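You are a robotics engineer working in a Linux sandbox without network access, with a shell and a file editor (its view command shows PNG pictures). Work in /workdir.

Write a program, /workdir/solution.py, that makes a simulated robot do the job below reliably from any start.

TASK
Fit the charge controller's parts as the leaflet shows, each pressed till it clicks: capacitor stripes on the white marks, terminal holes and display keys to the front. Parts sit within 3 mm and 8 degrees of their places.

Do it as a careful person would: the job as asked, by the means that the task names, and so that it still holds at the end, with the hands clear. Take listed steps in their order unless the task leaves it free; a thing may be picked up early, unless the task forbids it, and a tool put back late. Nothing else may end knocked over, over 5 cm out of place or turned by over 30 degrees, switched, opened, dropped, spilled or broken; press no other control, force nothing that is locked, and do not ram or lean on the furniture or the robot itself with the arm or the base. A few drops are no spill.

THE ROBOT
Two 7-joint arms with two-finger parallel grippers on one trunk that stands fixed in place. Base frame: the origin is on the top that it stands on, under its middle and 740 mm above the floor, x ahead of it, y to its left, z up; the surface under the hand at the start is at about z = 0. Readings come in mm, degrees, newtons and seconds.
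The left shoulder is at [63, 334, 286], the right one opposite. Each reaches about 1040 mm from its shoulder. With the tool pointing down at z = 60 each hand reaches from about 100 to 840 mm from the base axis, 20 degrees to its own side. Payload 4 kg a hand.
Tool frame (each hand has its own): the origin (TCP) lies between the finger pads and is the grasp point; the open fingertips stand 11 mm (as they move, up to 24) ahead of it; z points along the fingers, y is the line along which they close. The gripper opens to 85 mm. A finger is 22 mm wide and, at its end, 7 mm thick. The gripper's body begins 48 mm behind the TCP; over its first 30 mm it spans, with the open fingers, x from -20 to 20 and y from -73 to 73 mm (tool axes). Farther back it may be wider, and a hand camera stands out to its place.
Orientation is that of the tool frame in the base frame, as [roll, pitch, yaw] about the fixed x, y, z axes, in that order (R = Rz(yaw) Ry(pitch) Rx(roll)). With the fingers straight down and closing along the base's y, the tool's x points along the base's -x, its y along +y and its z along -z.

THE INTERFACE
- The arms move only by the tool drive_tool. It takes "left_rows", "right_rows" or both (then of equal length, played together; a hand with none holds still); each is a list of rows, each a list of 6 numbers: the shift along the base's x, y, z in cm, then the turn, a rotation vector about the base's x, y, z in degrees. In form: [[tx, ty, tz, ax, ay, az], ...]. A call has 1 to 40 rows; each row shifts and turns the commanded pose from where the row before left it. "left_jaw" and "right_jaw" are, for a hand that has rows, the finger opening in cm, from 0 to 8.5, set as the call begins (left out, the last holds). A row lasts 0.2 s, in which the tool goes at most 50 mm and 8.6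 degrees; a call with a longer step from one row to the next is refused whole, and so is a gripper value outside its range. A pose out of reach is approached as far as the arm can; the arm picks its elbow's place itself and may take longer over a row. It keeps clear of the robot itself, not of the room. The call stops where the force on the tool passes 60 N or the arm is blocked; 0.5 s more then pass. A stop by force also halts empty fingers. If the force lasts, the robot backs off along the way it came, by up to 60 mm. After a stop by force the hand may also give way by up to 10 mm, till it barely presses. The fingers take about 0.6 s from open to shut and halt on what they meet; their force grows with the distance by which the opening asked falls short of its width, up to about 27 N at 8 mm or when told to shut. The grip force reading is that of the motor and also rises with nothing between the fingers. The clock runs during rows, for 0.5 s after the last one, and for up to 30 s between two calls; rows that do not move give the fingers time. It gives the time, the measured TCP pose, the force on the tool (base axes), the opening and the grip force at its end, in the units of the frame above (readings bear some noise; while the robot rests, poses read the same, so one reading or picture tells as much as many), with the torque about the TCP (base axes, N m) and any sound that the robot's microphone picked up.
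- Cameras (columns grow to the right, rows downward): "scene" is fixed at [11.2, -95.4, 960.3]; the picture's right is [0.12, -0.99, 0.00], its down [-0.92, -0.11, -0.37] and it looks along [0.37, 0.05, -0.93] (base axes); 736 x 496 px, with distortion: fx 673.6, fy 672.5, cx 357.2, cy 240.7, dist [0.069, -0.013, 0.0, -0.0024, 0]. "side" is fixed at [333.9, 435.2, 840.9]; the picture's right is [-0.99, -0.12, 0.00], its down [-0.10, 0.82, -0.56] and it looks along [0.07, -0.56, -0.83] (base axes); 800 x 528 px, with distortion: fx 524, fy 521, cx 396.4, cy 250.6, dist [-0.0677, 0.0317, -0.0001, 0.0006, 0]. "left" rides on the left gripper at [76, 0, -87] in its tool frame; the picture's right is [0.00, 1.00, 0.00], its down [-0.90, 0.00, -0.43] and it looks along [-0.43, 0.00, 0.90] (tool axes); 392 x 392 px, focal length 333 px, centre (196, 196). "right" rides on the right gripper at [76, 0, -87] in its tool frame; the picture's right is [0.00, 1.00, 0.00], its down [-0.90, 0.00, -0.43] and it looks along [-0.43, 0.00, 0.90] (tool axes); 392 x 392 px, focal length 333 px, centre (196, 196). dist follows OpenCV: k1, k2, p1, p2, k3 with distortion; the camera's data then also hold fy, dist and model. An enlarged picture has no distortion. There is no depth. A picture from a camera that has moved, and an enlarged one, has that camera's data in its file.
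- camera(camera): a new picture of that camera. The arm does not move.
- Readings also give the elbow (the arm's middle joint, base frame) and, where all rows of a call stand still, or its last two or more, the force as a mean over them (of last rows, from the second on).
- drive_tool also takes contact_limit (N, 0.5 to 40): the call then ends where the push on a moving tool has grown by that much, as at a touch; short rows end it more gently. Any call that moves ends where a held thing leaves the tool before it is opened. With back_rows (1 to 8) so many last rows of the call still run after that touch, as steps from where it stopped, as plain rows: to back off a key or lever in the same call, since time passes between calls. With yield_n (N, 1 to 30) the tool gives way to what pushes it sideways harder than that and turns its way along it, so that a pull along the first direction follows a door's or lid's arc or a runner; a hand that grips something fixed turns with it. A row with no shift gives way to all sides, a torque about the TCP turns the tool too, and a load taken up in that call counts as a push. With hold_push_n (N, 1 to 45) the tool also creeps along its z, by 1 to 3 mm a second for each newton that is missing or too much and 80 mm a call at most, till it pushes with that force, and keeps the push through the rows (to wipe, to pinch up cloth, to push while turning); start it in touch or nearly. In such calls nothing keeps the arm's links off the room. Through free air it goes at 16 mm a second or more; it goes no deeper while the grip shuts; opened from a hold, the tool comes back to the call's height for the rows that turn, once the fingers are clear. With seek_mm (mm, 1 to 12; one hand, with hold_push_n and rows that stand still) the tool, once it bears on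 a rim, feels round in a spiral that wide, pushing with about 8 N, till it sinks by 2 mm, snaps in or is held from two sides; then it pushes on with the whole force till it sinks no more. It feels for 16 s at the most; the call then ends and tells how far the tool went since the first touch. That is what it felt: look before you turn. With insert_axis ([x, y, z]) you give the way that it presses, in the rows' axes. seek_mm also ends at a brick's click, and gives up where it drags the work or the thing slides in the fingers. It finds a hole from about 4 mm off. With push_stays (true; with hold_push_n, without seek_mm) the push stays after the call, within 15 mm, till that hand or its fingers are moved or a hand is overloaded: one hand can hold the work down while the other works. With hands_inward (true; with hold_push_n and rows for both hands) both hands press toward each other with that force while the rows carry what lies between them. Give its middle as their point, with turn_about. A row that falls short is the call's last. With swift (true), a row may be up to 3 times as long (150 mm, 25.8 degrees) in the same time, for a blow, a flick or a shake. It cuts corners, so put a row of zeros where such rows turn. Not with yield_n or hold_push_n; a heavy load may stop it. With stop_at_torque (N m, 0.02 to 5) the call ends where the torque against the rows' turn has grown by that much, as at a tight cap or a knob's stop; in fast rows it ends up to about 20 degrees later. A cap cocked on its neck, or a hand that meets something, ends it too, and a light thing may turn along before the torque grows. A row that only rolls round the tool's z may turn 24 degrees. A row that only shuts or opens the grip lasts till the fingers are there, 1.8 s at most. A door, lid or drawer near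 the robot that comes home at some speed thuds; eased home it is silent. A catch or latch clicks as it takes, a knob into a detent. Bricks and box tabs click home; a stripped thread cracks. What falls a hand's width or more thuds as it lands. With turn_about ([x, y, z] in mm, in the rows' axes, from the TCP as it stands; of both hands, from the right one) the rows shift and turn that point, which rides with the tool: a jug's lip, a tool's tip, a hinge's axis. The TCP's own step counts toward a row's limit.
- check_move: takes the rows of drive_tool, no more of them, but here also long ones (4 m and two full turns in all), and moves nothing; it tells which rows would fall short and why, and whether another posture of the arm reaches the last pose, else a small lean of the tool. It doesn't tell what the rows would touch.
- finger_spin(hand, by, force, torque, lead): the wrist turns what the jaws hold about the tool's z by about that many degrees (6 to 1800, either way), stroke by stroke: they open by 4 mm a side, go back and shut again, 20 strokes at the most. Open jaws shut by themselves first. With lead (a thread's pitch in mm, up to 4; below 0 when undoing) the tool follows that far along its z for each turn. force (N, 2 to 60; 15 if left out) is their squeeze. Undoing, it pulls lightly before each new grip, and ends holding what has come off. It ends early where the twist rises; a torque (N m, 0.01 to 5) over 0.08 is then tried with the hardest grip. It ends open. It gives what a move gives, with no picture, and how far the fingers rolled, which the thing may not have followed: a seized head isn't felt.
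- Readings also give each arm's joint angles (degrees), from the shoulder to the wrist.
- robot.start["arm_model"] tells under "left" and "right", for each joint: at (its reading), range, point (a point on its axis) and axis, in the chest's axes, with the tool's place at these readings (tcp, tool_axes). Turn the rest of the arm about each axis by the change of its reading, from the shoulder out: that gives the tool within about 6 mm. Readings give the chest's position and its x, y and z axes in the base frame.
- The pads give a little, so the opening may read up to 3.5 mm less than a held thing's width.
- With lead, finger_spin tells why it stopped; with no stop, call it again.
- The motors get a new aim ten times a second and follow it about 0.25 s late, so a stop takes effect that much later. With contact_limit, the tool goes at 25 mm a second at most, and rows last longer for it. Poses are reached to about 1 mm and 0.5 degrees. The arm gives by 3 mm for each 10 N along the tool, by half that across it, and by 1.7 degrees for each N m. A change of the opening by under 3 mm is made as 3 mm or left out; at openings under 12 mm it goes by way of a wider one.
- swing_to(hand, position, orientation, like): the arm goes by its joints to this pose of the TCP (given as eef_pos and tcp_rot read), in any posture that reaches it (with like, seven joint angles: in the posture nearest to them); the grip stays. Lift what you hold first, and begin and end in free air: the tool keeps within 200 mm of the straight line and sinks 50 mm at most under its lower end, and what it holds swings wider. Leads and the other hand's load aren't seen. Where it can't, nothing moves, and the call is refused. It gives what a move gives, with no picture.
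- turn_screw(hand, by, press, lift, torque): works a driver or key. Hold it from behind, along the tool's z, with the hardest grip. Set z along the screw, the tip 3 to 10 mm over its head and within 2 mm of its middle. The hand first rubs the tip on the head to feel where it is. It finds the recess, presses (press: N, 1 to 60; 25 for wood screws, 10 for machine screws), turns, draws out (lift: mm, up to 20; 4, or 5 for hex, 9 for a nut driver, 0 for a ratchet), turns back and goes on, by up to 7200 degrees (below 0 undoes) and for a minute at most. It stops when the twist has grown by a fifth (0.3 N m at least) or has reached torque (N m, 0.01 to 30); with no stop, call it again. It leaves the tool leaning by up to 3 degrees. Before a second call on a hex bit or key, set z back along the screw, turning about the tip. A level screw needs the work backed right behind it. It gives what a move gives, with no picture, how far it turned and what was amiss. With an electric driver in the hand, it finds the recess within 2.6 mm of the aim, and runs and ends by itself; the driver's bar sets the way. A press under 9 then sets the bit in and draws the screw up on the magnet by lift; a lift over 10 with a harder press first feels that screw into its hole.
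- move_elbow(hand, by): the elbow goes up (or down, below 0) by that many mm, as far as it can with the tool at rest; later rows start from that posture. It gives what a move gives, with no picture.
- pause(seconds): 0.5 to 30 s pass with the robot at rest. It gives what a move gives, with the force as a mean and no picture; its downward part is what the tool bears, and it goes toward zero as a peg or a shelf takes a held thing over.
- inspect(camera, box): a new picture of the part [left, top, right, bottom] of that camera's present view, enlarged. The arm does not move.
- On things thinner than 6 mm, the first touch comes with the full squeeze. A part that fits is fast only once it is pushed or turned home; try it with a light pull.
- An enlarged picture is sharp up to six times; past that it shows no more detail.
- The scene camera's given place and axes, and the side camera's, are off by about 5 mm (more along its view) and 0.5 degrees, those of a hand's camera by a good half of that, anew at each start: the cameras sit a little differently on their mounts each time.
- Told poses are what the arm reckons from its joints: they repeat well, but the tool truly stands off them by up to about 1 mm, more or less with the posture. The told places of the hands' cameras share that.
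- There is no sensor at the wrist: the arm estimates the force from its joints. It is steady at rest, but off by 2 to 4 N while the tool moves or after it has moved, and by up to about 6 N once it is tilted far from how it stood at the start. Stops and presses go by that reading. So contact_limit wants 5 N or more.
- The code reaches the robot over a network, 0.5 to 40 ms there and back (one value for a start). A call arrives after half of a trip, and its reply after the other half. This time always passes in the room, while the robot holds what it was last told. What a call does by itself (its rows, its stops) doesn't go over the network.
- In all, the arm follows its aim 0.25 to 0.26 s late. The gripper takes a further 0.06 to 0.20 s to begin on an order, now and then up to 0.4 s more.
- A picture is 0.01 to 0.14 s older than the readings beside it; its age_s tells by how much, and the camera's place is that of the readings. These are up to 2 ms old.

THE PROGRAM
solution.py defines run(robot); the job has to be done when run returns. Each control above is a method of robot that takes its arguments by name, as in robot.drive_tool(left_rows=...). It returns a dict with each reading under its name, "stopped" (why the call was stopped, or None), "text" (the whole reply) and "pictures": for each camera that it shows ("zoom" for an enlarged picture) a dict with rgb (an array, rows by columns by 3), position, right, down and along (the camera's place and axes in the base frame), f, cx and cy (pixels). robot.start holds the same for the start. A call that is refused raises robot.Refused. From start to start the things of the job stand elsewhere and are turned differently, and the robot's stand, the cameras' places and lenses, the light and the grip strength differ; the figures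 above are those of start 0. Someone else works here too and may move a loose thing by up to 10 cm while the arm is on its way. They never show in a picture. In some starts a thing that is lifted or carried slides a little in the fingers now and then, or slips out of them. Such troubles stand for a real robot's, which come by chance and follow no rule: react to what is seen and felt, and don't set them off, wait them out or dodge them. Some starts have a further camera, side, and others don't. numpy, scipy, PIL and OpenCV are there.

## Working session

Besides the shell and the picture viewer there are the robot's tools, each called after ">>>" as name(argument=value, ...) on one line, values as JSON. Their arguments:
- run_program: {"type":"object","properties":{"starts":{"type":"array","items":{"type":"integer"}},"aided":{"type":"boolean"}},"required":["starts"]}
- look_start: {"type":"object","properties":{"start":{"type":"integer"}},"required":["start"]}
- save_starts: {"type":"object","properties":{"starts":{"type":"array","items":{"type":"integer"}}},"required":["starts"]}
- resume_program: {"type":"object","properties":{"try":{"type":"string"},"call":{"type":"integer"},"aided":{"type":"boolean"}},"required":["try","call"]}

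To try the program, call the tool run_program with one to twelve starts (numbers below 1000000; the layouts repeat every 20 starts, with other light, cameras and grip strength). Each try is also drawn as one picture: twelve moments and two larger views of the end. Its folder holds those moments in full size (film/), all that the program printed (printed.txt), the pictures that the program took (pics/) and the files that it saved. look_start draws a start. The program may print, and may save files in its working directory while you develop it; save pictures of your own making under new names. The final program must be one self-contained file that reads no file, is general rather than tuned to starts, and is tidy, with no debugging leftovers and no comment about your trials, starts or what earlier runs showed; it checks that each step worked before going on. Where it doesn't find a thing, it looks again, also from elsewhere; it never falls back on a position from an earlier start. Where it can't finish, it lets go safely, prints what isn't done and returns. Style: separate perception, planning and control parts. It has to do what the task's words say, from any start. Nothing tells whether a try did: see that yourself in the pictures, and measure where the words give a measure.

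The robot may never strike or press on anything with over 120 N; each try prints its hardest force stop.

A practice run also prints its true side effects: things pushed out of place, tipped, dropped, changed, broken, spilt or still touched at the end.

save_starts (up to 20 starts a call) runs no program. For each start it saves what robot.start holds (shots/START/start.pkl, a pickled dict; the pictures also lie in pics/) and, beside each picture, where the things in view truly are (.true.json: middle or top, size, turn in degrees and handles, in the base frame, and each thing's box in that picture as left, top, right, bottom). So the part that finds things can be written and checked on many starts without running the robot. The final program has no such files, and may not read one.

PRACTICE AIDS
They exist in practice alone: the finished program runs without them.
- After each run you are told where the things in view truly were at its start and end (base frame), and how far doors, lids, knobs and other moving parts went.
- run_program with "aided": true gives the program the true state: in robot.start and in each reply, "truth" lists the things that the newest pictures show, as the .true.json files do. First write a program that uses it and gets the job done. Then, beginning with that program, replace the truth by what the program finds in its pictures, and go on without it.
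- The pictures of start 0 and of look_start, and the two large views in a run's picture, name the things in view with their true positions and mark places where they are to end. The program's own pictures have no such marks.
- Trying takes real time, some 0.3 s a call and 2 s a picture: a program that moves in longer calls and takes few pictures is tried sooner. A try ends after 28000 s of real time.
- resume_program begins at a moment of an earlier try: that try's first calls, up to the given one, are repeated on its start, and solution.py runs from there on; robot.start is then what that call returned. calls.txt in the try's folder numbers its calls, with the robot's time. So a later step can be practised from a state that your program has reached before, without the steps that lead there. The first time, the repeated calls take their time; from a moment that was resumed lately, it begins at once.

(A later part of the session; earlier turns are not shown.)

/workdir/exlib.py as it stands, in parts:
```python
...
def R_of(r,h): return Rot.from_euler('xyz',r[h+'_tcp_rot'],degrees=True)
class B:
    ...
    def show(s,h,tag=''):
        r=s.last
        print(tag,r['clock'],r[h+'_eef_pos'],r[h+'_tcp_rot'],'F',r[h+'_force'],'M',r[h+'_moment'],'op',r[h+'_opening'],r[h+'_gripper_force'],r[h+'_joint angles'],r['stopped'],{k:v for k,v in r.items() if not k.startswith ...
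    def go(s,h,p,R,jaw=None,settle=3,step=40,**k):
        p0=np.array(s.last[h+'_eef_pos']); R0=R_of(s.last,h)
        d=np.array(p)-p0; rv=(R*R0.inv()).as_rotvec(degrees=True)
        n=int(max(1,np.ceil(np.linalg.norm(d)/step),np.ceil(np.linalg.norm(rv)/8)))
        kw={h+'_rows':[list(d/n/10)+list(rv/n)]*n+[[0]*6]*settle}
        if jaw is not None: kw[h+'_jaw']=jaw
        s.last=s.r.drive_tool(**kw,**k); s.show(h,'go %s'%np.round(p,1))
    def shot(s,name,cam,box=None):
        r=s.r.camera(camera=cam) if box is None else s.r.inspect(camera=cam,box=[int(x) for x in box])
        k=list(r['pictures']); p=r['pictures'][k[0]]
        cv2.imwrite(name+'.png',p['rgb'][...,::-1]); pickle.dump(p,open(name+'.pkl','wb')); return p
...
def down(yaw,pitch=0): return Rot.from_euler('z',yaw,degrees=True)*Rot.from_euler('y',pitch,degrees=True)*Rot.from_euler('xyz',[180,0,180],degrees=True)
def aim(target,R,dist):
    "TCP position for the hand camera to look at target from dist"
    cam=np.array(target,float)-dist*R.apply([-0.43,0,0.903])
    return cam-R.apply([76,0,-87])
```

```bash
cd /workdir; d=$(ls -d runs/*|tail -1); cut -c1-210 $d/printed.txt; cd $d; python3 -c "
import cv2,numpy as np
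ims=[cv2.resize(cv2.imread(f'left{k:02d}.png'),(260,260),interpolation=cv2.INTER_AREA) for k in range(15)]
cv2.imwrite('../../pics/a.png',np.vstack([np.hstack(ims[i*5:i*5+5]) for i in range(3)]))"
```

```text
go [305.2 -52.  177.8] 3.0 [304.6, -52.7, 178.6] [-180.0, 0.0, -179.9] F [0.3, 0.0, 0.5] M [0.04, 0.07, 0.01] op 85.3 0.0 [53.0, 27.3, -6.2, 96.1, 3.4, 56.8, 119.6] None {"left joints allow a turn about the too
go [371.  -52.  179.1] 5.3 [371.6, -51.6, 178.5] [-180.0, -24.9, 179.9] F [-0.3, -0.7, 0.8] M [0.1, -0.06, -0.05] op 85.3 0.0 [35.0, 45.4, -11.5, 68.6, -9.0, 84.7, 137.9] None {"left joints allow a turn about t
go [268.2 -52.  163.5] 7.9 [267.8, -52.4, 163.5] [-179.9, 14.9, 179.9] F [-0.5, 1.1, -0.3] M [-0.38, -0.02, -0.09] op 85.3 0.0 [77.0, 23.4, 7.8, 108.4, 15.7, 44.1, 99.2] None {"left joints allow a turn about th
go [315.7 -77.3 177.8] 10.7 [315.8, -77.5, 177.8] [180.0, 0.1, -135.0] F [-1.1, 0.4, 0.1] M [-0.01, -0.24, -0.09] op 85.3 0.0 [65.5, 30.3, 11.8, 91.2, -6.8, 59.3, 83.2] None {"left joints allow a turn about the
go [341.  -87.8 177.8] 13.4 [341.2, -87.8, 177.9] [179.9, -0.1, -89.9] F [-2.2, 0.9, 0.6] M [-0.22, -0.3, -0.1] op 85.3 0.1 [70.3, 33.8, 23.4, 86.7, -14.6, 62.5, 46.2] None {"left joints allow a turn about the 
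go [341.  -22.  179.1] 15.8 [341.0, -21.8, 179.3] [-179.8, -25.0, -90.2] F [-0.9, 0.2, 0.5] M [-0.01, -0.26, 0.03] op 85.3 0.0 [41.4, 18.9, 4.3, 116.7, -38.7, 34.8, 82.9] None {"left joints allow a turn about t
go [341.  -62.  123.6] 18.2 [341.3, -61.9, 123.5] [-179.7, -0.3, -89.9] F [0.0, 2.2, -0.1] M [-0.26, 0.02, -0.08] op 85.3 0.2 [67.7, 35.2, 20.8, 95.7, -15.0, 51.5, 48.8] None {"left joints allow a turn about th
go [ 341.  -124.8  163.5] 20.3 [340.8, -125.1, 163.6] [179.7, 15.3, -89.7] F [0.5, 1.1, -0.3] M [-0.05, 0.19, -0.07] op 85.3 0.1 [69.2, 47.9, 15.5, 62.6, -3.6, 83.7, 33.1] None {"left joints allow a turn about 
go [366.3 -77.3 177.8] 23.1 [366.5, -77.6, 178.0] [-179.7, 0.2, -45.1] F [0.1, -1.4, -0.4] M [0.28, 0.02, -0.08] op 85.3 0.1 [67.2, 34.7, 23.4, 85.0, -14.3, 63.4, 4.0] None {"left joints allow a turn about the 
go [350.6 -52.  181.8] 25.8 [350.3, -51.3, 181.4] [179.7, -10.3, 0.1] F [-0.5, 0.8, 0.2] M [-0.15, -0.1, -0.2] op 85.3 0.1 [85.6, 30.1, 41.0, 99.0, -14.8, 51.2, -41.3] None {"left joints allow a turn about the 
go [311.  -52.  179.1] 27.8 [311.0, -52.3, 178.9] [179.9, -25.0, -0.2] F [-1.2, 0.1, 0.5] M [-0.09, -0.09, -0.12] op 85.3 0.0 [108.9, 30.2, 52.4, 110.2, -2.4, 38.1, -61.3] None {"left joints allow a turn about 
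go [366.3 -26.7 177.8] 30.7 [366.4, -26.0, 177.9] [-179.8, 0.1, 45.0] F [-1.1, -0.7, 0.5] M [0.15, -0.07, -0.13] op 85.3 0.0 [79.5, 35.0, 48.5, 94.1, -28.6, 64.3, -68.3] None {"left joints allow a turn about th
go [341.  -16.2 177.8] 33.5 [341.1, -17.0, 178.2] [180.0, 0.0, 90.1] F [0.0, 0.3, 0.1] M [-0.03, 0.02, -0.02] op 85.3 0.0 [89.6, 36.8, 61.7, 99.2, -35.3, 65.9, -107.4] None {"left joints allow a turn about the 
go [341.  -42.  123.6] 35.4 [340.5, -41.3, 122.8] [180.0, 0.0, 90.1] F [-1.0, 0.8, 0.6] M [-0.06, -0.1, -0.03] op 85.3 0.1 [87.4, 42.9, 56.7, 99.7, -40.9, 60.6, -106.4] None {"left joints allow a turn about the
go [341.  -82.  179.1] 37.8 [341.1, -82.2, 179.4] [180.0, -25.0, 89.8] F [0.6, 0.9, -0.4] M [-0.08, 0.08, -0.09] op 85.3 0.1 [86.2, 57.3, 58.7, 62.5, -26.5, 96.9, -126.2] None {"left joints allow a turn about t
go [311.  -52.  179.1] 41.7 [310.9, -52.3, 179.6] [-179.8, -24.9, 0.1] F [0.3, 0.7, 0.8] M [-0.21, 0.13, -0.12] op 85.3 0.1 [107.2, 29.5, 49.6, 109.7, 0.5, 38.7, -64.3] None {"left joints allow a turn about the
go [341.  -87.8 177.8] 45.7 [341.2, -87.7, 177.0] [179.7, -0.1, -89.7] F [-1.7, 0.7, 0.8] M [-0.13, -0.23, -0.01] op 85.3 0.1 [60.3, 32.9, 7.3, 86.2, -4.9, 61.3, 38.0] None {"left joints allow a turn about the 
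go [330 250 250] 48.6 [330.3, 249.4, 250.3] [179.8, -0.1, -90.2] F [-0.2, -0.9, -0.1] M [0.1, -0.11, -0.08] op 85.3 0.0 [31.5, 0.2, 15.5, 117.6, -0.2, 62.4, 74.2] None {"left joints allow a turn about the tool'
go [305.2 -52.  177.8] 52.2 [304.8, -52.3, 177.3] [-180.0, 0.0, -179.9] F [-0.2, 0.2, 0.8] M [-0.06, 0.0, -0.01] op 85.3 0.2 [102.7, 51.5, 97.0, 113.6, -51.9, 80.6, -169.8] None {"right joints allow a turn abou
go [371.  -52.  179.1] 54.5 [371.2, -51.7, 179.1] [-179.7, -25.0, -180.0] F [-2.7, 0.1, 2.1] M [0.11, -0.53, 0.0] op 85.3 0.0 [68.9, 55.9, 75.5, 85.6, -50.1, 105.2, -170.6] None {"right joints allow a turn abou
go [268.2 -52.  163.5] 56.1 [295.4, -53.0, 167.9] [179.8, 4.4, 179.8] F [-0.1, 0.2, 0.6] M [-0.08, -0.04, 0.06] op 85.3 0.1 [108.2, 51.9, 98.6, 118.3, -53.3, 74.9, -170.7] None {'right hand out of reach, approa
go [315.7 -77.3 177.8] 58.8 [316.4, -77.2, 177.2] [179.9, -0.1, -134.7] F [-0.5, 0.5, 0.8] M [-0.17, -0.1, -0.01] op 85.3 0.0 [99.4, 39.9, 86.6, 115.2, -43.4, 69.0, -129.7] None {"right joints allow a turn abou
go [341.  -87.8 177.8] 61.6 [341.0, -87.5, 178.4] [179.9, 0.1, -90.1] F [-1.4, -0.6, 0.5] M [0.04, -0.07, 0.02] op 85.3 0.0 [90.9, 32.2, 73.8, 113.1, -35.5, 62.1, -91.6] None {"right joints allow a turn about t
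go [341.  -22.  179.1] 64.0 [341.0, -22.4, 178.9] [-180.0, -25.0, -90.1] F [-0.9, 0.4, 2.1] M [-0.04, -0.23, 0.24] op 85.3 0.1 [92.9, 52.9, 70.5, 86.1, -26.7, 85.7, -111.8] None {"right joints allow a turn abou
go [341.  -62.  123.6] 66.3 [341.3, -62.0, 123.8] [-179.7, -0.2, -90.0] F [-1.4, 0.2, 1.4] M [-0.08, -0.1, -0.02] op 85.3 0.0 [87.9, 39.0, 66.9, 114.6, -43.6, 56.5, -89.0] None {"right joints allow a turn about
go [ 341.  -124.8  163.5] 68.3 [340.2, -124.7, 163.3] [180.0, 15.0, -89.8] F [-0.9, -0.5, 1.1] M [0.05, -0.1, -0.13] op 85.3 0.1 [75.6, 22.1, 67.1, 126.2, -46.4, 52.3, -68.6] None {"right joints allow a turn ab
go [366.3 -77.3 177.8] 71.0 [367.0, -77.5, 178.0] [179.9, -0.1, -45.4] F [-1.6, -0.4, 1.4] M [-0.11, -0.34, -0.2] op 85.3 0.2 [80.8, 29.2, 59.4, 108.3, -29.0, 59.3, -54.4] None {"right joints allow a turn about
go [350.6 -52.  181.8] 73.8 [350.5, -51.5, 181.6] [179.9, -10.0, 0.3] F [-1.2, -0.1, 0.3] M [-0.07, -0.24, 0.05] op 85.3 0.0 [88.8, 22.3, 52.2, 114.0, -15.7, 45.1, -29.2] None {"right joints allow a turn about 
go [311.  -52.  179.1] 75.8 [311.0, -52.0, 178.5] [-179.8, -24.8, -0.3] F [-0.9, 0.8, 0.6] M [-0.13, 0.05, -0.05] op 85.3 0.0 [118.7, 22.3, 68.2, 127.1, -1.3, 29.2, -54.1] None {"right joints allow a turn about
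go [366.3 -26.7 177.8] 78.8 [366.5, -27.0, 177.6] [180.0, -0.1, 45.1] F [-0.9, -0.5, 0.7] M [-0.11, -0.04, 0.03] op 85.3 0.0 [61.3, 25.2, 23.5, 101.6, -11.8, 55.5, 12.1] None {"right joints allow a turn about t
go [341.  -16.2 177.8] 81.5 [341.8, -16.0, 178.2] [-179.7, 0.0, 90.0] F [-0.8, -0.3, 0.6] M [0.04, -0.1, 0.05] op 85.3 0.2 [55.6, 23.5, 10.8, 102.6, -5.5, 54.6, 47.5] None {"right joints allow a turn about the 
go [341.  -42.  123.6] 83.5 [340.3, -41.8, 123.5] [179.7, -0.1, 90.0] F [-2.0, -0.5, 2.0] M [0.04, -0.24, -0.03] op 85.3 0.1 [54.6, 26.3, 12.1, 111.1, -7.7, 43.0, 51.9] None {"right joints allow a turn about th
go [341.  -82.  179.1] 85.9 [341.6, -82.7, 178.8] [-179.8, -24.8, 90.1] F [-1.3, 0.1, 0.2] M [-0.04, -0.06, -0.15] op 85.3 0.0 [14.1, 13.9, -9.7, 124.8, -35.5, 36.9, 94.7] None {"right joints allow a turn about
go [311.  -52.  179.1] 90.7 [309.8, -51.3, 178.9] [-179.9, -25.1, -0.1] F [-1.4, -1.0, 0.9] M [0.09, -0.15, 0.13] op 85.3 0.1 [117.2, 20.9, 64.7, 127.1, 4.0, 29.2, -59.8] None {"right joints allow a turn about 
go [341.  -87.8 177.8] 94.6 [341.9, -87.5, 177.8] [179.6, 0.2, -90.0] F [-0.9, 1.1, 0.4] M [-0.22, -0.14, -0.12] op 85.3 0.0 [88.7, 30.0, 69.5, 112.9, -33.0, 60.5, -94.1] None {"right joints allow a turn about 
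```

View /workdir/pics/a.png

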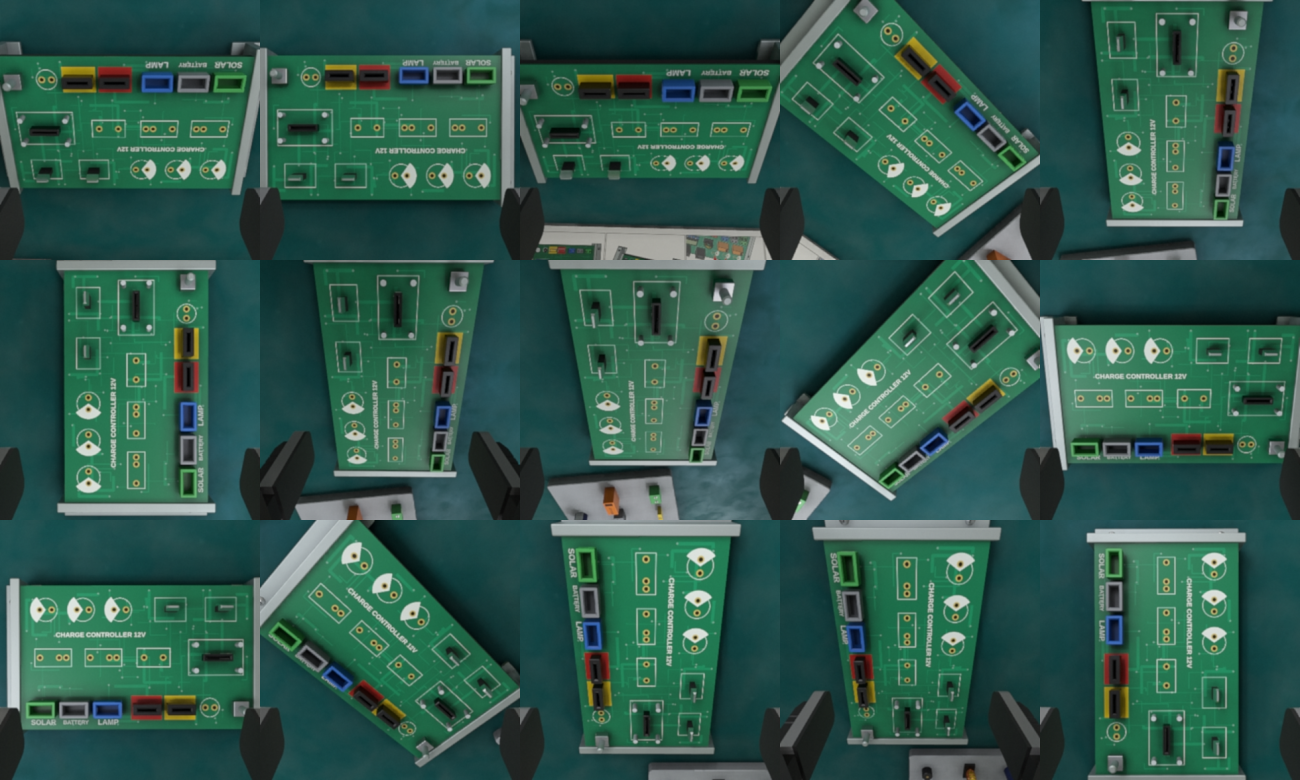

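```bash
cd /workdir; cat > ba.py <<'E'
import numpy as np, cv2, pickle, glob
from scipy.spatial.transform import Rotation as Rot
from scipy.optimize import least_squares
from scipy import ndimage as ndi
D='runs/005_start0/'
pads=np.array([(x+d,40) for x in(-77,-46,-15) for d in(-5,5)]+[(x+d,0) for x in(-71,-29) for d in(-11,5,11)]+[(5,0),(21,0),(56.7,-42),(64.3,-42)],float)
pads=np.c_[pads,np.zeros(16)]
def camT(p):
    R=np.array([p['right'],p['down'],p['along']]).T; u,_,v=np.linalg.svd(R); return u@v,np.array(p['position'],float)
def proj(p,R,t,P):
    q=(P-t)@R; return np.c_[p['f']*q[:,0]/q[:,2]+p['cx']-.5,p['f']*q[:,1]/q[:,2]+p['cy']-.5]
Rb=Rot.from_euler('z',-90,degrees=True).as_matrix(); tb=np.array([341,-56,30.])
V=[]
for h in('left','right'):
  for k in range(17):
    p=pickle.load(open(f'{D}{h}{k:02d}.pkl','rb')); im=p['rgb'].astype(np.float32)
    g=cv2.GaussianBlur(im,(0,0),.7)
    gold=(g[...,0]-g[...,2])+(g[...,0]-g[...,1])*.5
    R,t=camT(p); uv=proj(p,R,t,pads@Rb.T+tb)
    m=np.clip(gold,0,30); m=cv2.GaussianBlur(m,(0,0),2.5)
    best=max(((ndi.map_coordinates(m,(uv+(a,b)).T[::-1],order=1).sum(),a,b) for a in range(-20,21) for b in range(-20,21)))
    uv=uv+best[1:]
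    ang=np.linspace(0,2*np.pi,24,endpoint=False); ring=np.c_[np.cos(ang),np.sin(ang),0*ang]
    obs=[]
    for i in range(16):
        c0=proj(p,R,t,pads[i:i+1]@Rb.T+tb)
        o=proj(p,R,t,(pads[i]+ring*2.05)@Rb.T+tb)-c0; o2=proj(p,R,t,(pads[i]+ring*.7)@Rb.T+tb)-c0
        red=g[...,0]
        f=lambda c:ndi.map_coordinates(red,(c+o).T[::-1],order=1).mean()-ndi.map_coordinates(red,(c+o2).T[::-1],order=1).mean()
        c=uv[i]
        for st,n in((1,4),(.25,3),(.05,4)):
            s,a,b=max((f(c+(a*st,b*st)),a,b) for a in range(-n,n+1) for b in range(-n,n+1)); c=c+(a*st,b*st)
        if s>25 and (c>6).all() and (c<386).all(): obs.append((i,*c))
    V.append((h,k,{a:b for a,b in p.items() if a!='rgb'},np.array(obs)))
pickle.dump(V,open('V.pkl','wb'))
print([len(v[3]) for v in V])
E
python3 ba.py; cat > ba2.py <<'E'
exec(open('ba.py').read().split('V=[]')[0])
np.set_printoptions(precision=2,suppress=True,linewidth=160)
V=pickle.load(open('V.pkl','rb'))
def un(x): return x[:6],x[6:12],x[12:18],x[18:50].reshape(16,2),x[50:].reshape(-1,6)
def res(x):
    b,el,er,dp,dv=un(x); P=pads.copy(); P[:,:2]+=dp
    W=P@(Rot.from_rotvec(b[3:],degrees=True).as_matrix()@Rb).T+tb+b[:3]
    out=[]
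    for (h,k,p,o),d in zip(V,dv):
        e=el if h=='left' else er
        R,t=camT(p); t=t+R@e[:3]+d[:3]; R=Rot.from_rotvec(d[3:],degrees=True).as_matrix()@R@Rot.from_rotvec(e[3:],degrees=True).as_matrix()
        out.append((proj(p,R,t,W[o[:,0].astype(int)])-o[:,1:]).ravel()/.15)
    out+= [dv[:,:3].ravel()/.4,dv[:,3:].ravel()/.05,dp.ravel()/5]
    return np.concatenate(out)
s=least_squares(res,np.zeros(50+6*len(V)),loss='soft_l1',f_scale=1.5,max_nfev=40)
b,el,er,dp,dv=un(s.x); print('board',tb+b[:3],b[3:],'\nL',el,'\nR',er); print((pads[:,:2]+dp).T); print(dv[:17].T,'\n',dv[17:].T)
r=s.fun[:sum(2*len(v[3]) for v in V)]*.15; print(np.median(abs(r)),r.std())
E
python3 ba2.py
```

```text
[16, 16, 15, 16, 16, 16, 14, 12, 16, 16, 16, 16, 16, 14, 16, 16, 16, 16, 16, 16, 16, 16, 16, 16, 16, 16, 16, 16, 16, 16, 16, 16, 16, 16]
board [335.82 -58.05  29.13] [-0.11  0.08  0.09] 
L [-0.87 -2.83  1.94 -0.07 -0.05 -0.23] 
R [ 1.17  0.69 -5.08 -0.13 -0.16 -0.  ]
[[-81.93 -71.96 -50.93 -40.97 -19.94  -9.99 -81.89 -65.87 -59.99 -39.94 -23.9  -17.92   5.07  21.01  56.27  63.89]
 [ 39.94  39.93  40.01  39.98  40.05  40.04  -0.11  -0.08  -0.08  -0.03  -0.01  -0.     0.05   0.08 -41.88 -41.87]]
[[ 0.31  0.41  0.08 -0.01  0.02 -0.06  0.09  0.31  0.4   0.16  0.09  0.3   0.14  0.2   0.16  0.07  0.37]
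 [ 0.34  0.44  0.32  0.3   0.32  0.35  0.32  0.06  0.11  0.12  0.3   0.38  0.66  0.44  0.32  0.25  0.13]
 [-0.1  -0.03  0.09  0.16 -0.11  0.07 -0.    0.12 -0.02 -0.03  0.06 -0.24  0.03 -0.12 -0.26  0.12  0.19]
 [ 0.02  0.01  0.02  0.03 -0.01  0.02 -0.01 -0.01 -0.    0.01  0.01 -0.    0.01  0.02  0.01  0.01  0.01]
 [-0.   -0.02 -0.02 -0.01  0.    0.01 -0.01 -0.02 -0.02 -0.01 -0.   -0.01  0.   -0.01 -0.   -0.   -0.01]
 [ 0.02  0.    0.   -0.01 -0.   -0.01 -0.01 -0.02 -0.02 -0.    0.01 -0.01  0.02  0.03  0.01  0.   -0.  ]] 
 [[ 0.01 -0.19 -0.12 -0.05 -0.33 -0.04 -0.29 -0.04 -0.31 -0.36 -0.04 -0.59 -0.15 -0.27 -0.1  -0.04 -0.17]
 [-0.46 -0.37 -0.43 -0.25 -0.23 -0.3  -0.41 -0.03 -0.25 -0.26 -0.14 -0.51 -0.22 -0.43 -0.19 -0.14 -0.55]
 [ 0.12  0.    0.14  0.12  0.17  0.15  0.32  0.06 -0.62 -0.19  0.13 -0.28 -0.05 -0.29 -0.01 -0.09  0.16]
 [-0.02 -0.02 -0.01 -0.01  0.   -0.01 -0.01 -0.02  0.06 -0.03 -0.01  0.03 -0.02  0.01 -0.02 -0.02 -0.01]
 [ 0.    0.01 -0.01 -0.    0.02 -0.    0.01  0.   -0.    0.02  0.   -0.03  0.02 -0.02  0.01  0.    0.01]
 [-0.01  0.    0.   -0.01 -0.   -0.01 -0.01  0.01  0.01 -0.05 -0.   -0.01 -0.    0.05  0.    0.01  0.01]]
0.03345746757420898 0.5376095385617418
```

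```bash
cd /workdir; cat exlib.py > solution.py; cat >> solution.py <<'E'
def run(robot):
    b=B(robot)
    # small moves
    b.go('left',[340,100,150],down(90))
    P=[];
    def rel(d,rv=(0,0,0),n=1,settle=2,**k):
        p0=np.array(b.last['left_eef_pos']); R0=R_of(b.last,'left')
        b.last=robot.drive_tool(left_rows=[list(np.array(d)/10/n)+list(np.array(rv)/n)]*n+[[0]*6]*settle,**k)
        print(d,rv,n,settle,k,'->',np.round(np.array(b.last['left_eef_pos'])-p0,1),np.round((R_of(b.last,'left')*R0.inv()).as_rotvec(degrees=True),2),b.last['left_eef_pos'],b.last['left_force'])
    rel((0,0,0));rel((0,0,0))
    for d in [(.3,0,0),(.3,0,0),(-.6,0,0),(0,.5,0),(0,-1,0),(0,0,-1),(0,0,-3),(0,0,-10),(0,0,-10),(2,0,0),(0,5,0),(0,0,20),(.2,.2,0),(0,0,-20)]: rel(d)
    rel((0,0,0),(0,0,.3)); rel((0,0,0),(0.3,0,0)); rel((0,0,0),(0,.3,0)); rel((0,0,0),(0,0,3))
    rel((0,0,-10),n=10); rel((0,0,-10),n=10,contact_limit=8); rel((0,0,-10),n=3,contact_limit=8); rel((0,0,0),settle=10)
    # side view of fingers
    b.go('left',[340,50,150],down(90))
    R=down(90,-60)
    b.go('right',[340,-300,250],down(90))
    b.go('right',aim([340,50,150],R,300),R)
    for w in (8.5,6,4.4,3,1.8,1.3,.5,0):
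        b.last=robot.drive_tool(left_rows=[[0]*6]*6,left_jaw=w); b.show('left')
        b.shot(f'fs{w}','right',[126,126,266,266]); b.shot(f'fo{w}','left')
        pickle.dump(dict(b.last),open(f'f{w}_r.pkl','wb'))
    b.go('left',[340,50,150],down(180),jaw=1.8); b.shot('fside','right',[126,126,266,266]);pickle.dump(dict(b.last),open(f'fside_r.pkl','wb'))
E
```

```text
(no output)
```

>>> run_program(starts=[0])

```text
start 0: the program ran to its end; ended at 64 s after 54 calls; force stops 0; side effects: none; picture: runs/006_start0/film.png
truly, at the start (base frame, mm): red fuse middle [362.0, -282.0, 15.0], turned -90.0 degrees; yellow fuse middle [326.0, 175.0, 15.0], turned -81.0 degrees; buzzer middle [362.0, -232.0, 15.0], turned -90.0 degrees; display module middle [418.0, -331.0, 14.0], turned -90.0 degrees; green terminal block middle [333.0, 126.0, 15.0], turned 99.0 degrees; grey terminal block middle [380.0, 184.0, 15.0], turned -81.0 degrees; blue terminal block middle [318.0, 225.0, 15.0], turned -81.0 degrees; menu knob middle [363.0, -332.0, 20.0], turned -90.0 degrees; relay middle [372.0, 233.0, 21.0], turned -81.0 degrees; relay middle [387.0, 134.0, 21.0], turned 99.0 degrees; ring choke middle [417.0, -231.0, 24.0], turned -90.0 degrees; heat sink middle [472.0, -281.0, 25.0], turned -90.0 degrees; heat sink middle [473.0, -331.0, 25.0], turned -90.0 degrees; capacitor middle [427.0, 241.0, 25.0], turned -81.0 degrees; capacitor middle [434.0, 192.0, 25.0], turned 99.0 degrees; capacitor middle [472.0, -231.0, 25.0], turned -90.0 degrees
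truly, at the end (base frame, mm): red fuse middle [362.0, -282.0, 15.0], turned -90.0 degrees; yellow fuse middle [326.0, 175.0, 15.0], turned -81.0 degrees; buzzer middle [362.0, -232.0, 15.0], turned -90.0 degrees; display module middle [418.0, -331.0, 14.0], turned -90.0 degrees; green terminal block middle [333.0, 126.0, 15.0], turned 99.0 degrees; grey terminal block middle [380.0, 184.0, 15.0], turned -81.0 degrees; blue terminal block middle [318.0, 225.0, 15.0], turned -81.0 degrees; menu knob middle [363.0, -332.0, 20.0], turned -90.0 degrees; relay middle [372.0, 233.0, 21.0], turned -81.0 degrees; relay middle [387.0, 134.0, 21.0], turned 99.0 degrees; ring choke middle [417.0, -231.0, 24.0], turned -90.0 degrees; heat sink middle [472.0, -281.0, 25.0], turned -90.0 degrees; heat sink middle [473.0, -331.0, 25.0], turned -90.0 degrees; capacitor middle [427.0, 241.0, 25.0], turned -81.0 degrees; capacitor middle [434.0, 192.0, 25.0], turned 99.0 degrees; capacitor middle [472.0, -231.0, 25.0], turned -90.0 degrees
 of": [200.0, -290.0]}
go [ 340 -300  250] 41.1 [339.4, -300.3, 249.5] [-179.8, 0.1, -90.0] F [-1.5, -0.5, 1.2] M [0.12, -0.31, 0.01] op 85.3 0.1 [49.4, -1.0, 43.7, 118.8, 0.7, 61.8, -96.1] None {"right joints allow a turn about the tool's z of": [70.0, -270.0]}
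go [ 340.  -135.8  196.1] 43.9 [340.7, -135.0, 196.2] [179.8, 60.1, -90.0] F [-1.4, -1.2, 1.4] M [-0.18, 0.02, -0.25] op 85.3 0.1 [7.2, 31.2, 29.4, 135.9, -69.6, 79.3, -11.2] None {"right joints allow a turn about the tool's z of": [170.0, -190.0]}
 45.6 [340.5, 49.8, 149.9] [179.7, 0.2, -89.7] F [-0.4, 1.8, -0.2] M [-0.25, -0.09, -0.12] op 85.3 0.1 [53.9, 23.4, 12.4, 109.6, -6.7, 48.1, 51.7] None {"left joints allow a turn about the tool's z of": [200.0, -290.0]}
 47.8 [340.5, 49.8, 149.8] [179.7, 0.2, -90.2] F [-0.3, 1.9, -0.1] M [-0.3, -0.11, -0.08] op 60.3 0.1 [53.8, 23.4, 12.2, 109.6, -6.6, 48.1, 52.1] None {"left joints allow a turn about the tool's z of": [200.0, -290.0]}
 50.2 [340.5, 49.8, 149.8] [179.7, 0.2, -90.2] F [-0.4, 1.9, 0.0] M [-0.31, -0.11, -0.09] op 44.4 0.0 [53.8, 23.4, 12.2, 109.6, -6.6, 48.1, 52.1] None {"left joints allow a turn about the tool's z of": [200.0, -290.0]}
 52.1 [340.5, 49.8, 149.8] [179.7, 0.2, -90.2] F [-0.2, 1.8, -0.2] M [-0.28, -0.1, -0.07] op 30.4 0.0 [53.8, 23.4, 12.2, 109.6, -6.6, 48.1, 52.1] None {"left joints allow a turn about the tool's z of": [200.0, -290.0]}
 54.3 [340.4, 49.3, 150.2] [179.7, 0.2, -90.2] F [-0.4, 1.5, -0.3] M [-0.2, -0.1, -0.03] op 18.3 0.0 [53.8, 23.4, 12.2, 109.5, -6.6, 48.2, 52.0] None {"left joints allow a turn about the tool's z of": [200.0, -290.0]}
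 56.3 [340.4, 49.3, 150.2] [179.7, 0.2, -90.2] F [-0.2, 1.6, -0.2] M [-0.22, -0.08, -0.03] op 13.2 0.2 [53.8, 23.4, 12.2, 109.5, -6.6, 48.2, 52.0] None {"left joints allow a turn about the tool's z of": [200.0, -290.0]}
 58.3 [340.4, 49.3, 150.2] [179.6, 0.2, -90.2] F [-0.1, 1.4, -0.1] M [-0.19, -0.07, -0.03] op 4.3 0.1 [53.8, 23.4, 12.2, 109.5, -6.6, 48.1, 52.0] None {"left joints allow a turn about the tool's z of": [200.0, -290.0]}
 60.3 [340.4, 49.3, 150.1] [179.6, 0.2, -90.2] F [-0.2, 1.6, -0.1] M [-0.21, -0.06, -0.06] op 0.0 21.9 [53.8, 23.4, 12.2, 109.5, -6.6, 48.1, 52.0] None {"left joints allow a turn about the tool's z of": [200.0, -290.0]}
go [340  50 150] 63.9 [340.2, 50.5, 150.0] [-179.9, -0.3, 0.3] F [0.2, 0.8, 0.4] M [-0.21, 0.0, -0.07] op 18.1 0.1 [71.4, 25.5, 36.2, 110.8, -19.1, 49.6, -25.6] None {"left joints allow a turn about the tool's z of": [290.0, -200.0]}
```

```bash
cd /workdir; d=$(ls -d runs/*|tail -1); head -25 $d/printed.txt|cut -c1-150 ; cd $d; python3 -c "
import cv2,numpy as np
ims=[cv2.imread(f)[::-1,::-1] for f in ['fs8.5.png','fs4.4.png','fs1.3.png','fside.png','fo8.5.png','fo4.4.png','fo1.3.png','fo0.5.png']]
cv2.imwrite('../../pics/a.png',np.vstack([np.hstack(ims[i*4:i*4+4]) for i in range(2)]))"
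```

```text
go [340 100 150] 3.6 [339.9, 100.0, 150.8] [180.0, 0.0, -90.1] F [0.2, 0.1, -0.1] M [-0.05, 0.16, -0.05] op 85.3 0.1 [49.4, 19.5, 13.1, 115.9, -6.1, 4
(0, 0, 0) (0, 0, 0) 1 2 {} -> [-0.1  0.  -0.1] [0. 0. 0.] [339.8, 100.0, 150.7] [0.2, 0.0, 0.0]
(0, 0, 0) (0, 0, 0) 1 2 {} -> [0.  0.  0.1] [0. 0. 0.] [339.8, 100.0, 150.8] [0.1, 0.0, 0.0]
(0.3, 0, 0) (0, 0, 0) 1 2 {} -> [0. 0. 0.] [0. 0. 0.] [339.8, 100.0, 150.8] [0.2, 0.0, 0.0]
(0.3, 0, 0) (0, 0, 0) 1 2 {} -> [0. 0. 0.] [0. 0. 0.] [339.8, 100.0, 150.8] [0.3, -0.1, 0.0]
(-0.6, 0, 0) (0, 0, 0) 1 2 {} -> [0.1 0.  0. ] [0. 0. 0.] [339.9, 100.0, 150.8] [0.2, 0.0, -0.1]
(0, 0.5, 0) (0, 0, 0) 1 2 {} -> [-0.1  0.  -0.1] [0. 0. 0.] [339.8, 100.0, 150.7] [0.2, -0.1, 0.0]
(0, -1, 0) (0, 0, 0) 1 2 {} -> [ 0.3 -1.  -0.2] [0. 0. 0.] [340.1, 99.0, 150.5] [0.0, 0.9, -0.1]
(0, 0, -1) (0, 0, 0) 1 2 {} -> [ 0.1  0.1 -1. ] [0. 0. 0.] [340.2, 99.1, 149.5] [0.1, 0.7, 0.2]
(0, 0, -3) (0, 0, 0) 1 2 {} -> [-1.1 -0.2 -3.4] [0. 0. 0.] [339.1, 98.9, 146.1] [0.3, 0.9, 0.6]
(0, 0, -10) (0, 0, 0) 1 2 {} -> [  0.4   0.5 -10.4] [0. 0. 0.] [339.5, 99.4, 135.7] [-0.1, 0.4, 1.2]
(0, 0, -10) (0, 0, 0) 1 2 {} -> [ 0.3 -0.4 -9.2] [0. 0. 0.] [339.8, 99.0, 126.5] [-0.6, 0.5, 1.5]
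(2, 0, 0) (0, 0, 0) 1 2 {} -> [ 1.9  0.4 -0.1] [0. 0. 0.] [341.7, 99.4, 126.4] [-1.4, 0.5, 0.2]
(0, 5, 0) (0, 0, 0) 1 2 {} -> [ 0.3  4.7 -0.4] [0. 0. 0.] [342.0, 104.1, 126.0] [-1.1, -1.4, -0.5]
(0, 0, 20) (0, 0, 0) 1 2 {} -> [-0.4  0.8 20. ] [0. 0. 0.] [341.6, 104.9, 146.0] [-0.3, -0.4, -1.6]
(0.2, 0.2, 0) (0, 0, 0) 1 2 {} -> [ 0.  -0.1 -0.1] [0. 0. 0.] [341.6, 104.8, 145.9] [-0.4, -0.3, -1.4]
(0, 0, -20) (0, 0, 0) 1 2 {} -> [  0.4  -0.3 -19.5] [0. 0. 0.] [342.0, 104.5, 126.4] [0.1, 0.8, 1.6]
(0, 0, 0) (0, 0, 0.3) 1 2 {} -> [0.1 0.  0.1] [0. 0. 0.] [342.1, 104.5, 126.5] [0.2, 0.8, 1.6]
(0, 0, 0) (0.3, 0, 0) 1 2 {} -> [0. 0. 0.] [0. 0. 0.] [342.1, 104.5, 126.5] [0.1, 0.8, 1.6]
(0, 0, 0) (0, 0.3, 0) 1 2 {} -> [0. 0. 0.] [0. 0. 0.] [342.1, 104.5, 126.5] [0.2, 0.8, 1.6]
(0, 0, 0) (0, 0, 3) 1 2 {} -> [0.2 0.1 0.2] [0.3  0.01 3.3 ] [342.3, 104.6, 126.7] [-0.2, 0.3, 1.0]
(0, 0, -10) (0, 0, 0) 10 2 {} -> [ -0.1   0.  -10.7] [ 0.1   0.01 -0.  ] [342.2, 104.6, 116.0] [-0.6, -0.1, 1.6]
(0, 0, -10) (0, 0, 0) 10 2 {'contact_limit': 8} -> [  0.1  -0.6 -10. ] [0. 0. 0.] [342.3, 104.0, 106.0] [-0.9, 0.4, 1.8]
(0, 0, -10) (0, 0, 0) 3 2 {'contact_limit': 8} -> [ -0.7   0.8 -10.2] [0. 0. 0.] [341.6, 104.8, 95.8] [-0.6, 0.4, 1.7]
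(0, 0, 0) (0, 0, 0) 1 10 {} -> [0.1 0.  0.1] [-0.1  -0.01  0.  ] [341.7, 104.8, 95.9] [-0.4, 0.5, 1.7]
```

View /workdir/pics/a.png

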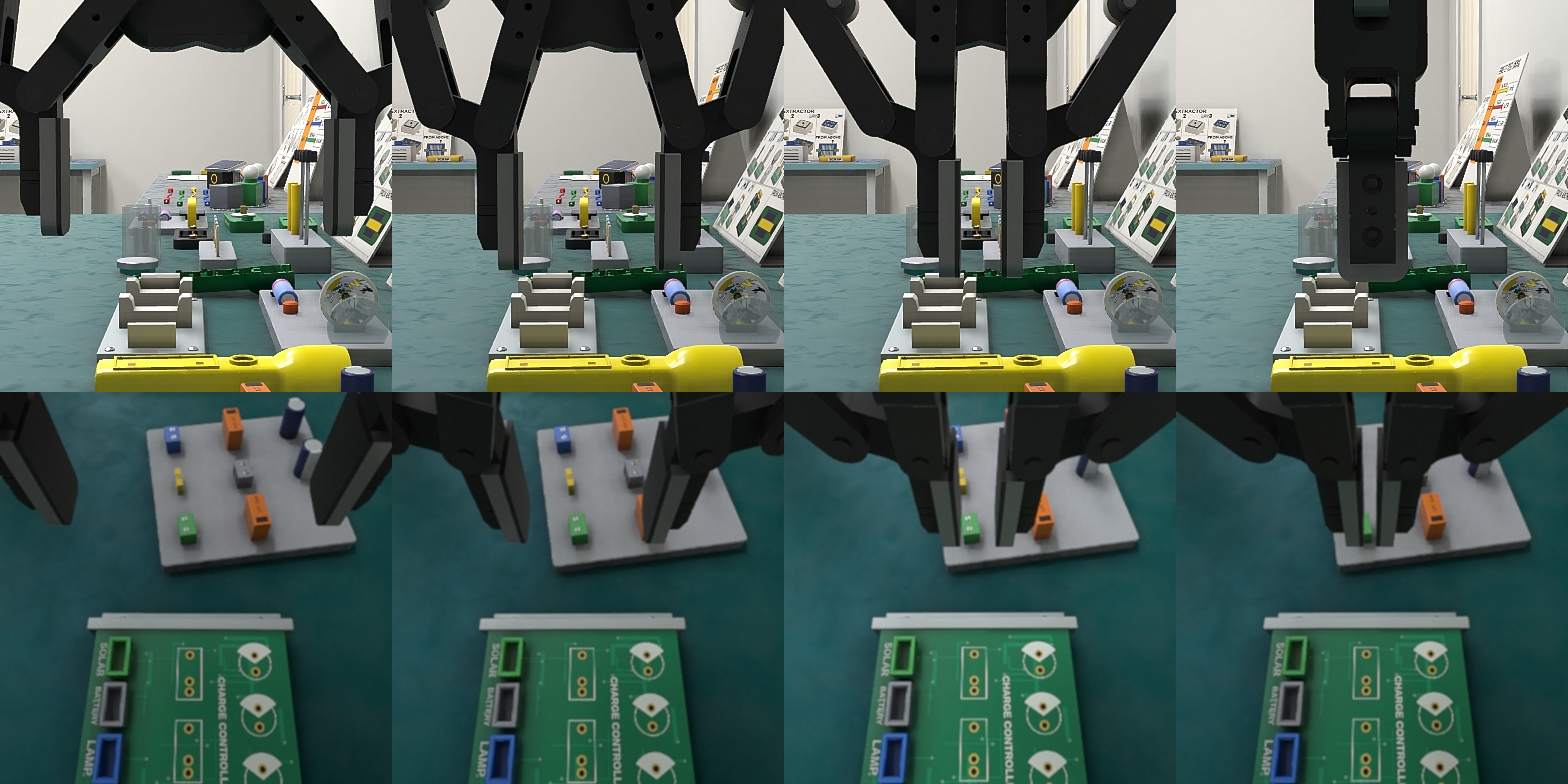

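```bash
cd /workdir; cat exlib.py > solution.py; cat >> solution.py <<'E'
def run(robot):
    b=B(robot)
    b.go('left',[340,0,150],down(90))
    rng=np.random.default_rng(0)
    def rel(d,rv=(0,0,0),n=1,settle=2,rows=None,**k):
        p0=np.array(b.last['left_eef_pos']); R0=R_of(b.last,'left')
        b.last=robot.drive_tool(left_rows=rows or [list(np.array(d)/10/n)+list(np.array(rv)/n)]*n+[[0]*6]*settle,**k)
        return np.r_[np.array(b.last['left_eef_pos'])-p0-d,(R_of(b.last,'left')*R0.inv()).as_rotvec(degrees=True)-rv]
    np.set_printoptions(precision=2,suppress=True,linewidth=200)
    print('acc',np.array([rel(np.array([.3,0,0]))[0]+.3 for i in range(10)]))
    for s in (.5,.7,.85,1,1.5,2,3,6,15):
        E=[];A=[]
        for i in range(6):
            a=rng.uniform(0,6.28); d=s*np.array([np.cos(a),np.sin(a),0])
            for sg in (1,-1):
                e=rel(sg*d); E.append(e); A.append(e[:3]@d*sg/s)
        print(s,'std',np.sqrt((np.array(E)**2).mean(0)),'along',np.array(A))
    for name,kw in [('z1',dict(n=1)),('z8',dict(n=8)),('z25',dict(n=25)),('cl',dict(n=4,contact_limit=8)),('nosettle',dict(n=4,settle=0)),('long settle',dict(n=4,settle=15)),('yield',dict(n=4,yield_n=3))]:
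        E=[rel(np.array([0,0,8.*sg]),**kw) for i in range(5) for sg in (1,-1)]
        print(name,'std',np.sqrt((np.array(E)**2).mean(0)),np.array(E)[:,0],np.array(E)[:,1])
    E=[rel(np.array([0.3,0,0]),rows=[[0,0,.2,0,0,0],[0.03,0,-.2,0,0,0],[0]*6]) for i in range(8)]
    print('hop',np.array(E).T)
    E=[rel(np.array([0.,0,0]),rows=[[0]*6]*3,hold_push_n=3) for i in range(2)]
    print('hold',np.array(E)); print(b.last['text'])
E
```

```text
(no output)
```

>>> run_program(starts=[0])

```text
start 0: the program ran to its end; ended at 334 s after 199 calls; force stops 0; side effects: none; picture: runs/007_start0/film.png
truly, at the start (base frame, mm): red fuse middle [362.0, -282.0, 15.0], turned -90.0 degrees; yellow fuse middle [326.0, 175.0, 15.0], turned -81.0 degrees; buzzer middle [362.0, -232.0, 15.0], turned -90.0 degrees; display module middle [418.0, -331.0, 14.0], turned -90.0 degrees; green terminal block middle [333.0, 126.0, 15.0], turned 99.0 degrees; grey terminal block middle [380.0, 184.0, 15.0], turned -81.0 degrees; blue terminal block middle [318.0, 225.0, 15.0], turned -81.0 degrees; menu knob middle [363.0, -332.0, 20.0], turned -90.0 degrees; relay middle [372.0, 233.0, 21.0], turned -81.0 degrees; relay middle [387.0, 134.0, 21.0], turned 99.0 degrees; ring choke middle [417.0, -231.0, 24.0], turned -90.0 degrees; heat sink middle [472.0, -281.0, 25.0], turned -90.0 degrees; heat sink middle [473.0, -331.0, 25.0], turned -90.0 degrees; capacitor middle [427.0, 241.0, 25.0], turned -81.0 degrees; capacitor middle [434.0, 192.0, 25.0], turned 99.0 degrees; capacitor middle [472.0, -231.0, 25.0], turned -90.0 degrees
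truly, at the end (base frame, mm): red fuse middle [362.0, -282.0, 15.0], turned -90.0 degrees; yellow fuse middle [326.0, 175.0, 15.0], turned -81.0 degrees; buzzer middle [362.0, -232.0, 15.0], turned -90.0 degrees; display module middle [418.0, -331.0, 14.0], turned -90.0 degrees; green terminal block middle [333.0, 126.0, 15.0], turned 99.0 degrees; grey terminal block middle [380.0, 184.0, 15.0], turned -81.0 degrees; blue terminal block middle [318.0, 225.0, 15.0], turned -81.0 degrees; menu knob middle [363.0, -332.0, 20.0], turned -90.0 degrees; relay middle [372.0, 233.0, 21.0], turned -81.0 degrees; relay middle [387.0, 134.0, 21.0], turned 99.0 degrees; ring choke middle [417.0, -231.0, 24.0], turned -90.0 degrees; heat sink middle [472.0, -281.0, 25.0], turned -90.0 degrees; heat sink middle [473.0, -331.0, 25.0], turned -90.0 degrees; capacitor middle [427.0, 241.0, 25.0], turned -81.0 degrees; capacitor middle [434.0, 192.0, 25.0], turned 99.0 degrees; capacitor middle [472.0, -231.0, 25.0], turned -90.0 degrees
.37 0.   0.   0.  ] along [ 0.03 -0.37  0.29 -0.21 -0.1   0.26 -0.22 -0.36  0.08 -0.54 -0.8  -0.4 ]
6 std [0.28 0.47 0.39 0.04 0.   0.06] along [-0.87 -0.73 -0.25 -0.48 -0.6  -0.02 -0.43 -0.04  0.29 -0.26  0.5   0.01]
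15 std [0.34 0.38 0.39 0.06 0.   0.06] along [-0.11  0.18 -0.06 -0.31 -0.13  0.09 -0.39 -0.02 -0.29 -0.5   0.24 -0.26]
z1 std [0.2  0.15 0.34 0.04 0.   0.  ] [ 0.  -0.2  0.2  0.  -0.1 -0.5  0.1  0.2 -0.1  0.1] [ 0.2  0.   0.1  0.  -0.3  0.2  0.   0.1 -0.1  0.2]
z8 std [0.29 0.2  0.52 0.   0.   0.  ] [-0.1 -0.1  0.2 -0.1  0.   0.   0.7 -0.5  0.1 -0.1] [ 0.   0.   0.  -0.2 -0.3  0.3  0.   0.  -0.2  0.4]
z25 std [0.37 0.34 0.8  0.   0.   0.  ] [ 0.4 -0.5  0.4 -0.3  0.1 -0.3  0.3 -0.5  0.4 -0.3] [-0.5  0.4 -0.3  0.5 -0.1  0.2 -0.5  0.3  0.1 -0.1]
cl std [0.14 0.21 0.23 0.06 0.   0.  ] [ 0.   0.1  0.2 -0.1  0.1 -0.1  0.   0.3  0.1 -0.1] [-0.3  0.2 -0.3  0.1 -0.1  0.2 -0.1  0.3 -0.2  0.2]
nosettle std [0.21 0.34 0.44 0.1  0.   0.  ] [ 0.1 -0.3 -0.1  0.2 -0.1  0.2 -0.4  0.2 -0.1 -0.2] [-0.2  0.4 -0.3 -0.1 -0.1  0.3 -0.6  0.5 -0.2  0.3]
long settle std [0.24 0.3  0.24 0.   0.   0.  ] [ 0.4  0.1 -0.3  0.1 -0.1  0.  -0.2  0.4  0.1 -0.3] [-0.3 -0.3  0.4  0.   0.  -0.3  0.5 -0.4  0.2  0.1]
yield std [0.29 0.2  0.38 0.03 0.13 0.16] [ 0.5 -0.4  0.1  0.  -0.5  0.1  0.   0.3 -0.2  0.2] [-0.3  0.   0.   0.2  0.   0.   0.4 -0.1 -0.3 -0.1]
hop [[-0.3 -0.1  0.3 -0.3  0.   0.2  0.2 -0.3]
 [ 0.   0.1  0.1  0.   0.  -0.3 -0.1  0.1]
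 [ 0.  -0.2  0.4 -0.1 -0.2  0.3 -0.2 -0.1]
 [ 0.   0.   0.   0.   0.   0.   0.   0. ]
 [ 0.   0.   0.   0.   0.   0.   0.   0. ]
 [ 0.   0.   0.   0.   0.   0.   0.   0. ]]
hold [[-0.2 -0.2 -4.4  0.   0.   0. ]
 [ 0.2 -0.1 -3.3  0.   0.   0. ]]
clock: 333.7
left_eef_pos: [344.8, -0.4, 142.1]
left_tcp_rot: [-179.7, 0.3, -89.8]
left_force: [0.1, 0.0, -0.2]
left_mean force: [0.07, -0.39, -0.07]
left_moment: [-0.02, 0.07, 0.06]
left_opening: 85.3
left_gripper_force: 0.0
left_joint angles: [58.1, 28.2, 12.4, 103.0, -7.1, 49.6, 47.3]
left_elbow: [170.1, 163.0, 655.9]
right_eef_pos: [474.0, -393.2, 289.5]
right_tcp_rot: [-180.0, 0.0, -179.9]
right_force: [0.1, -0.2, 0.3]
right_mean force: [0.1, -0.16, 0.36]
right_moment: [0.02, 0.0, -0.03]
right_opening: 85.3
right_gripper_force: 0.1
right_joint angles: [34.4, 23.8, 63.1, 92.1, -21.6, 77.5, -148.5]
right_elbow: [209.0, -239.0, 669.0]
left joints allow a turn about the tool's z of: [190.0, -280.0]
chest position: [0.1, -0.1, 285.6]
chest axes: [[1.0, 0.0, 0.0], [0.0, 1.0, 0.0], [0.0, 0.0, 1.0]]
```

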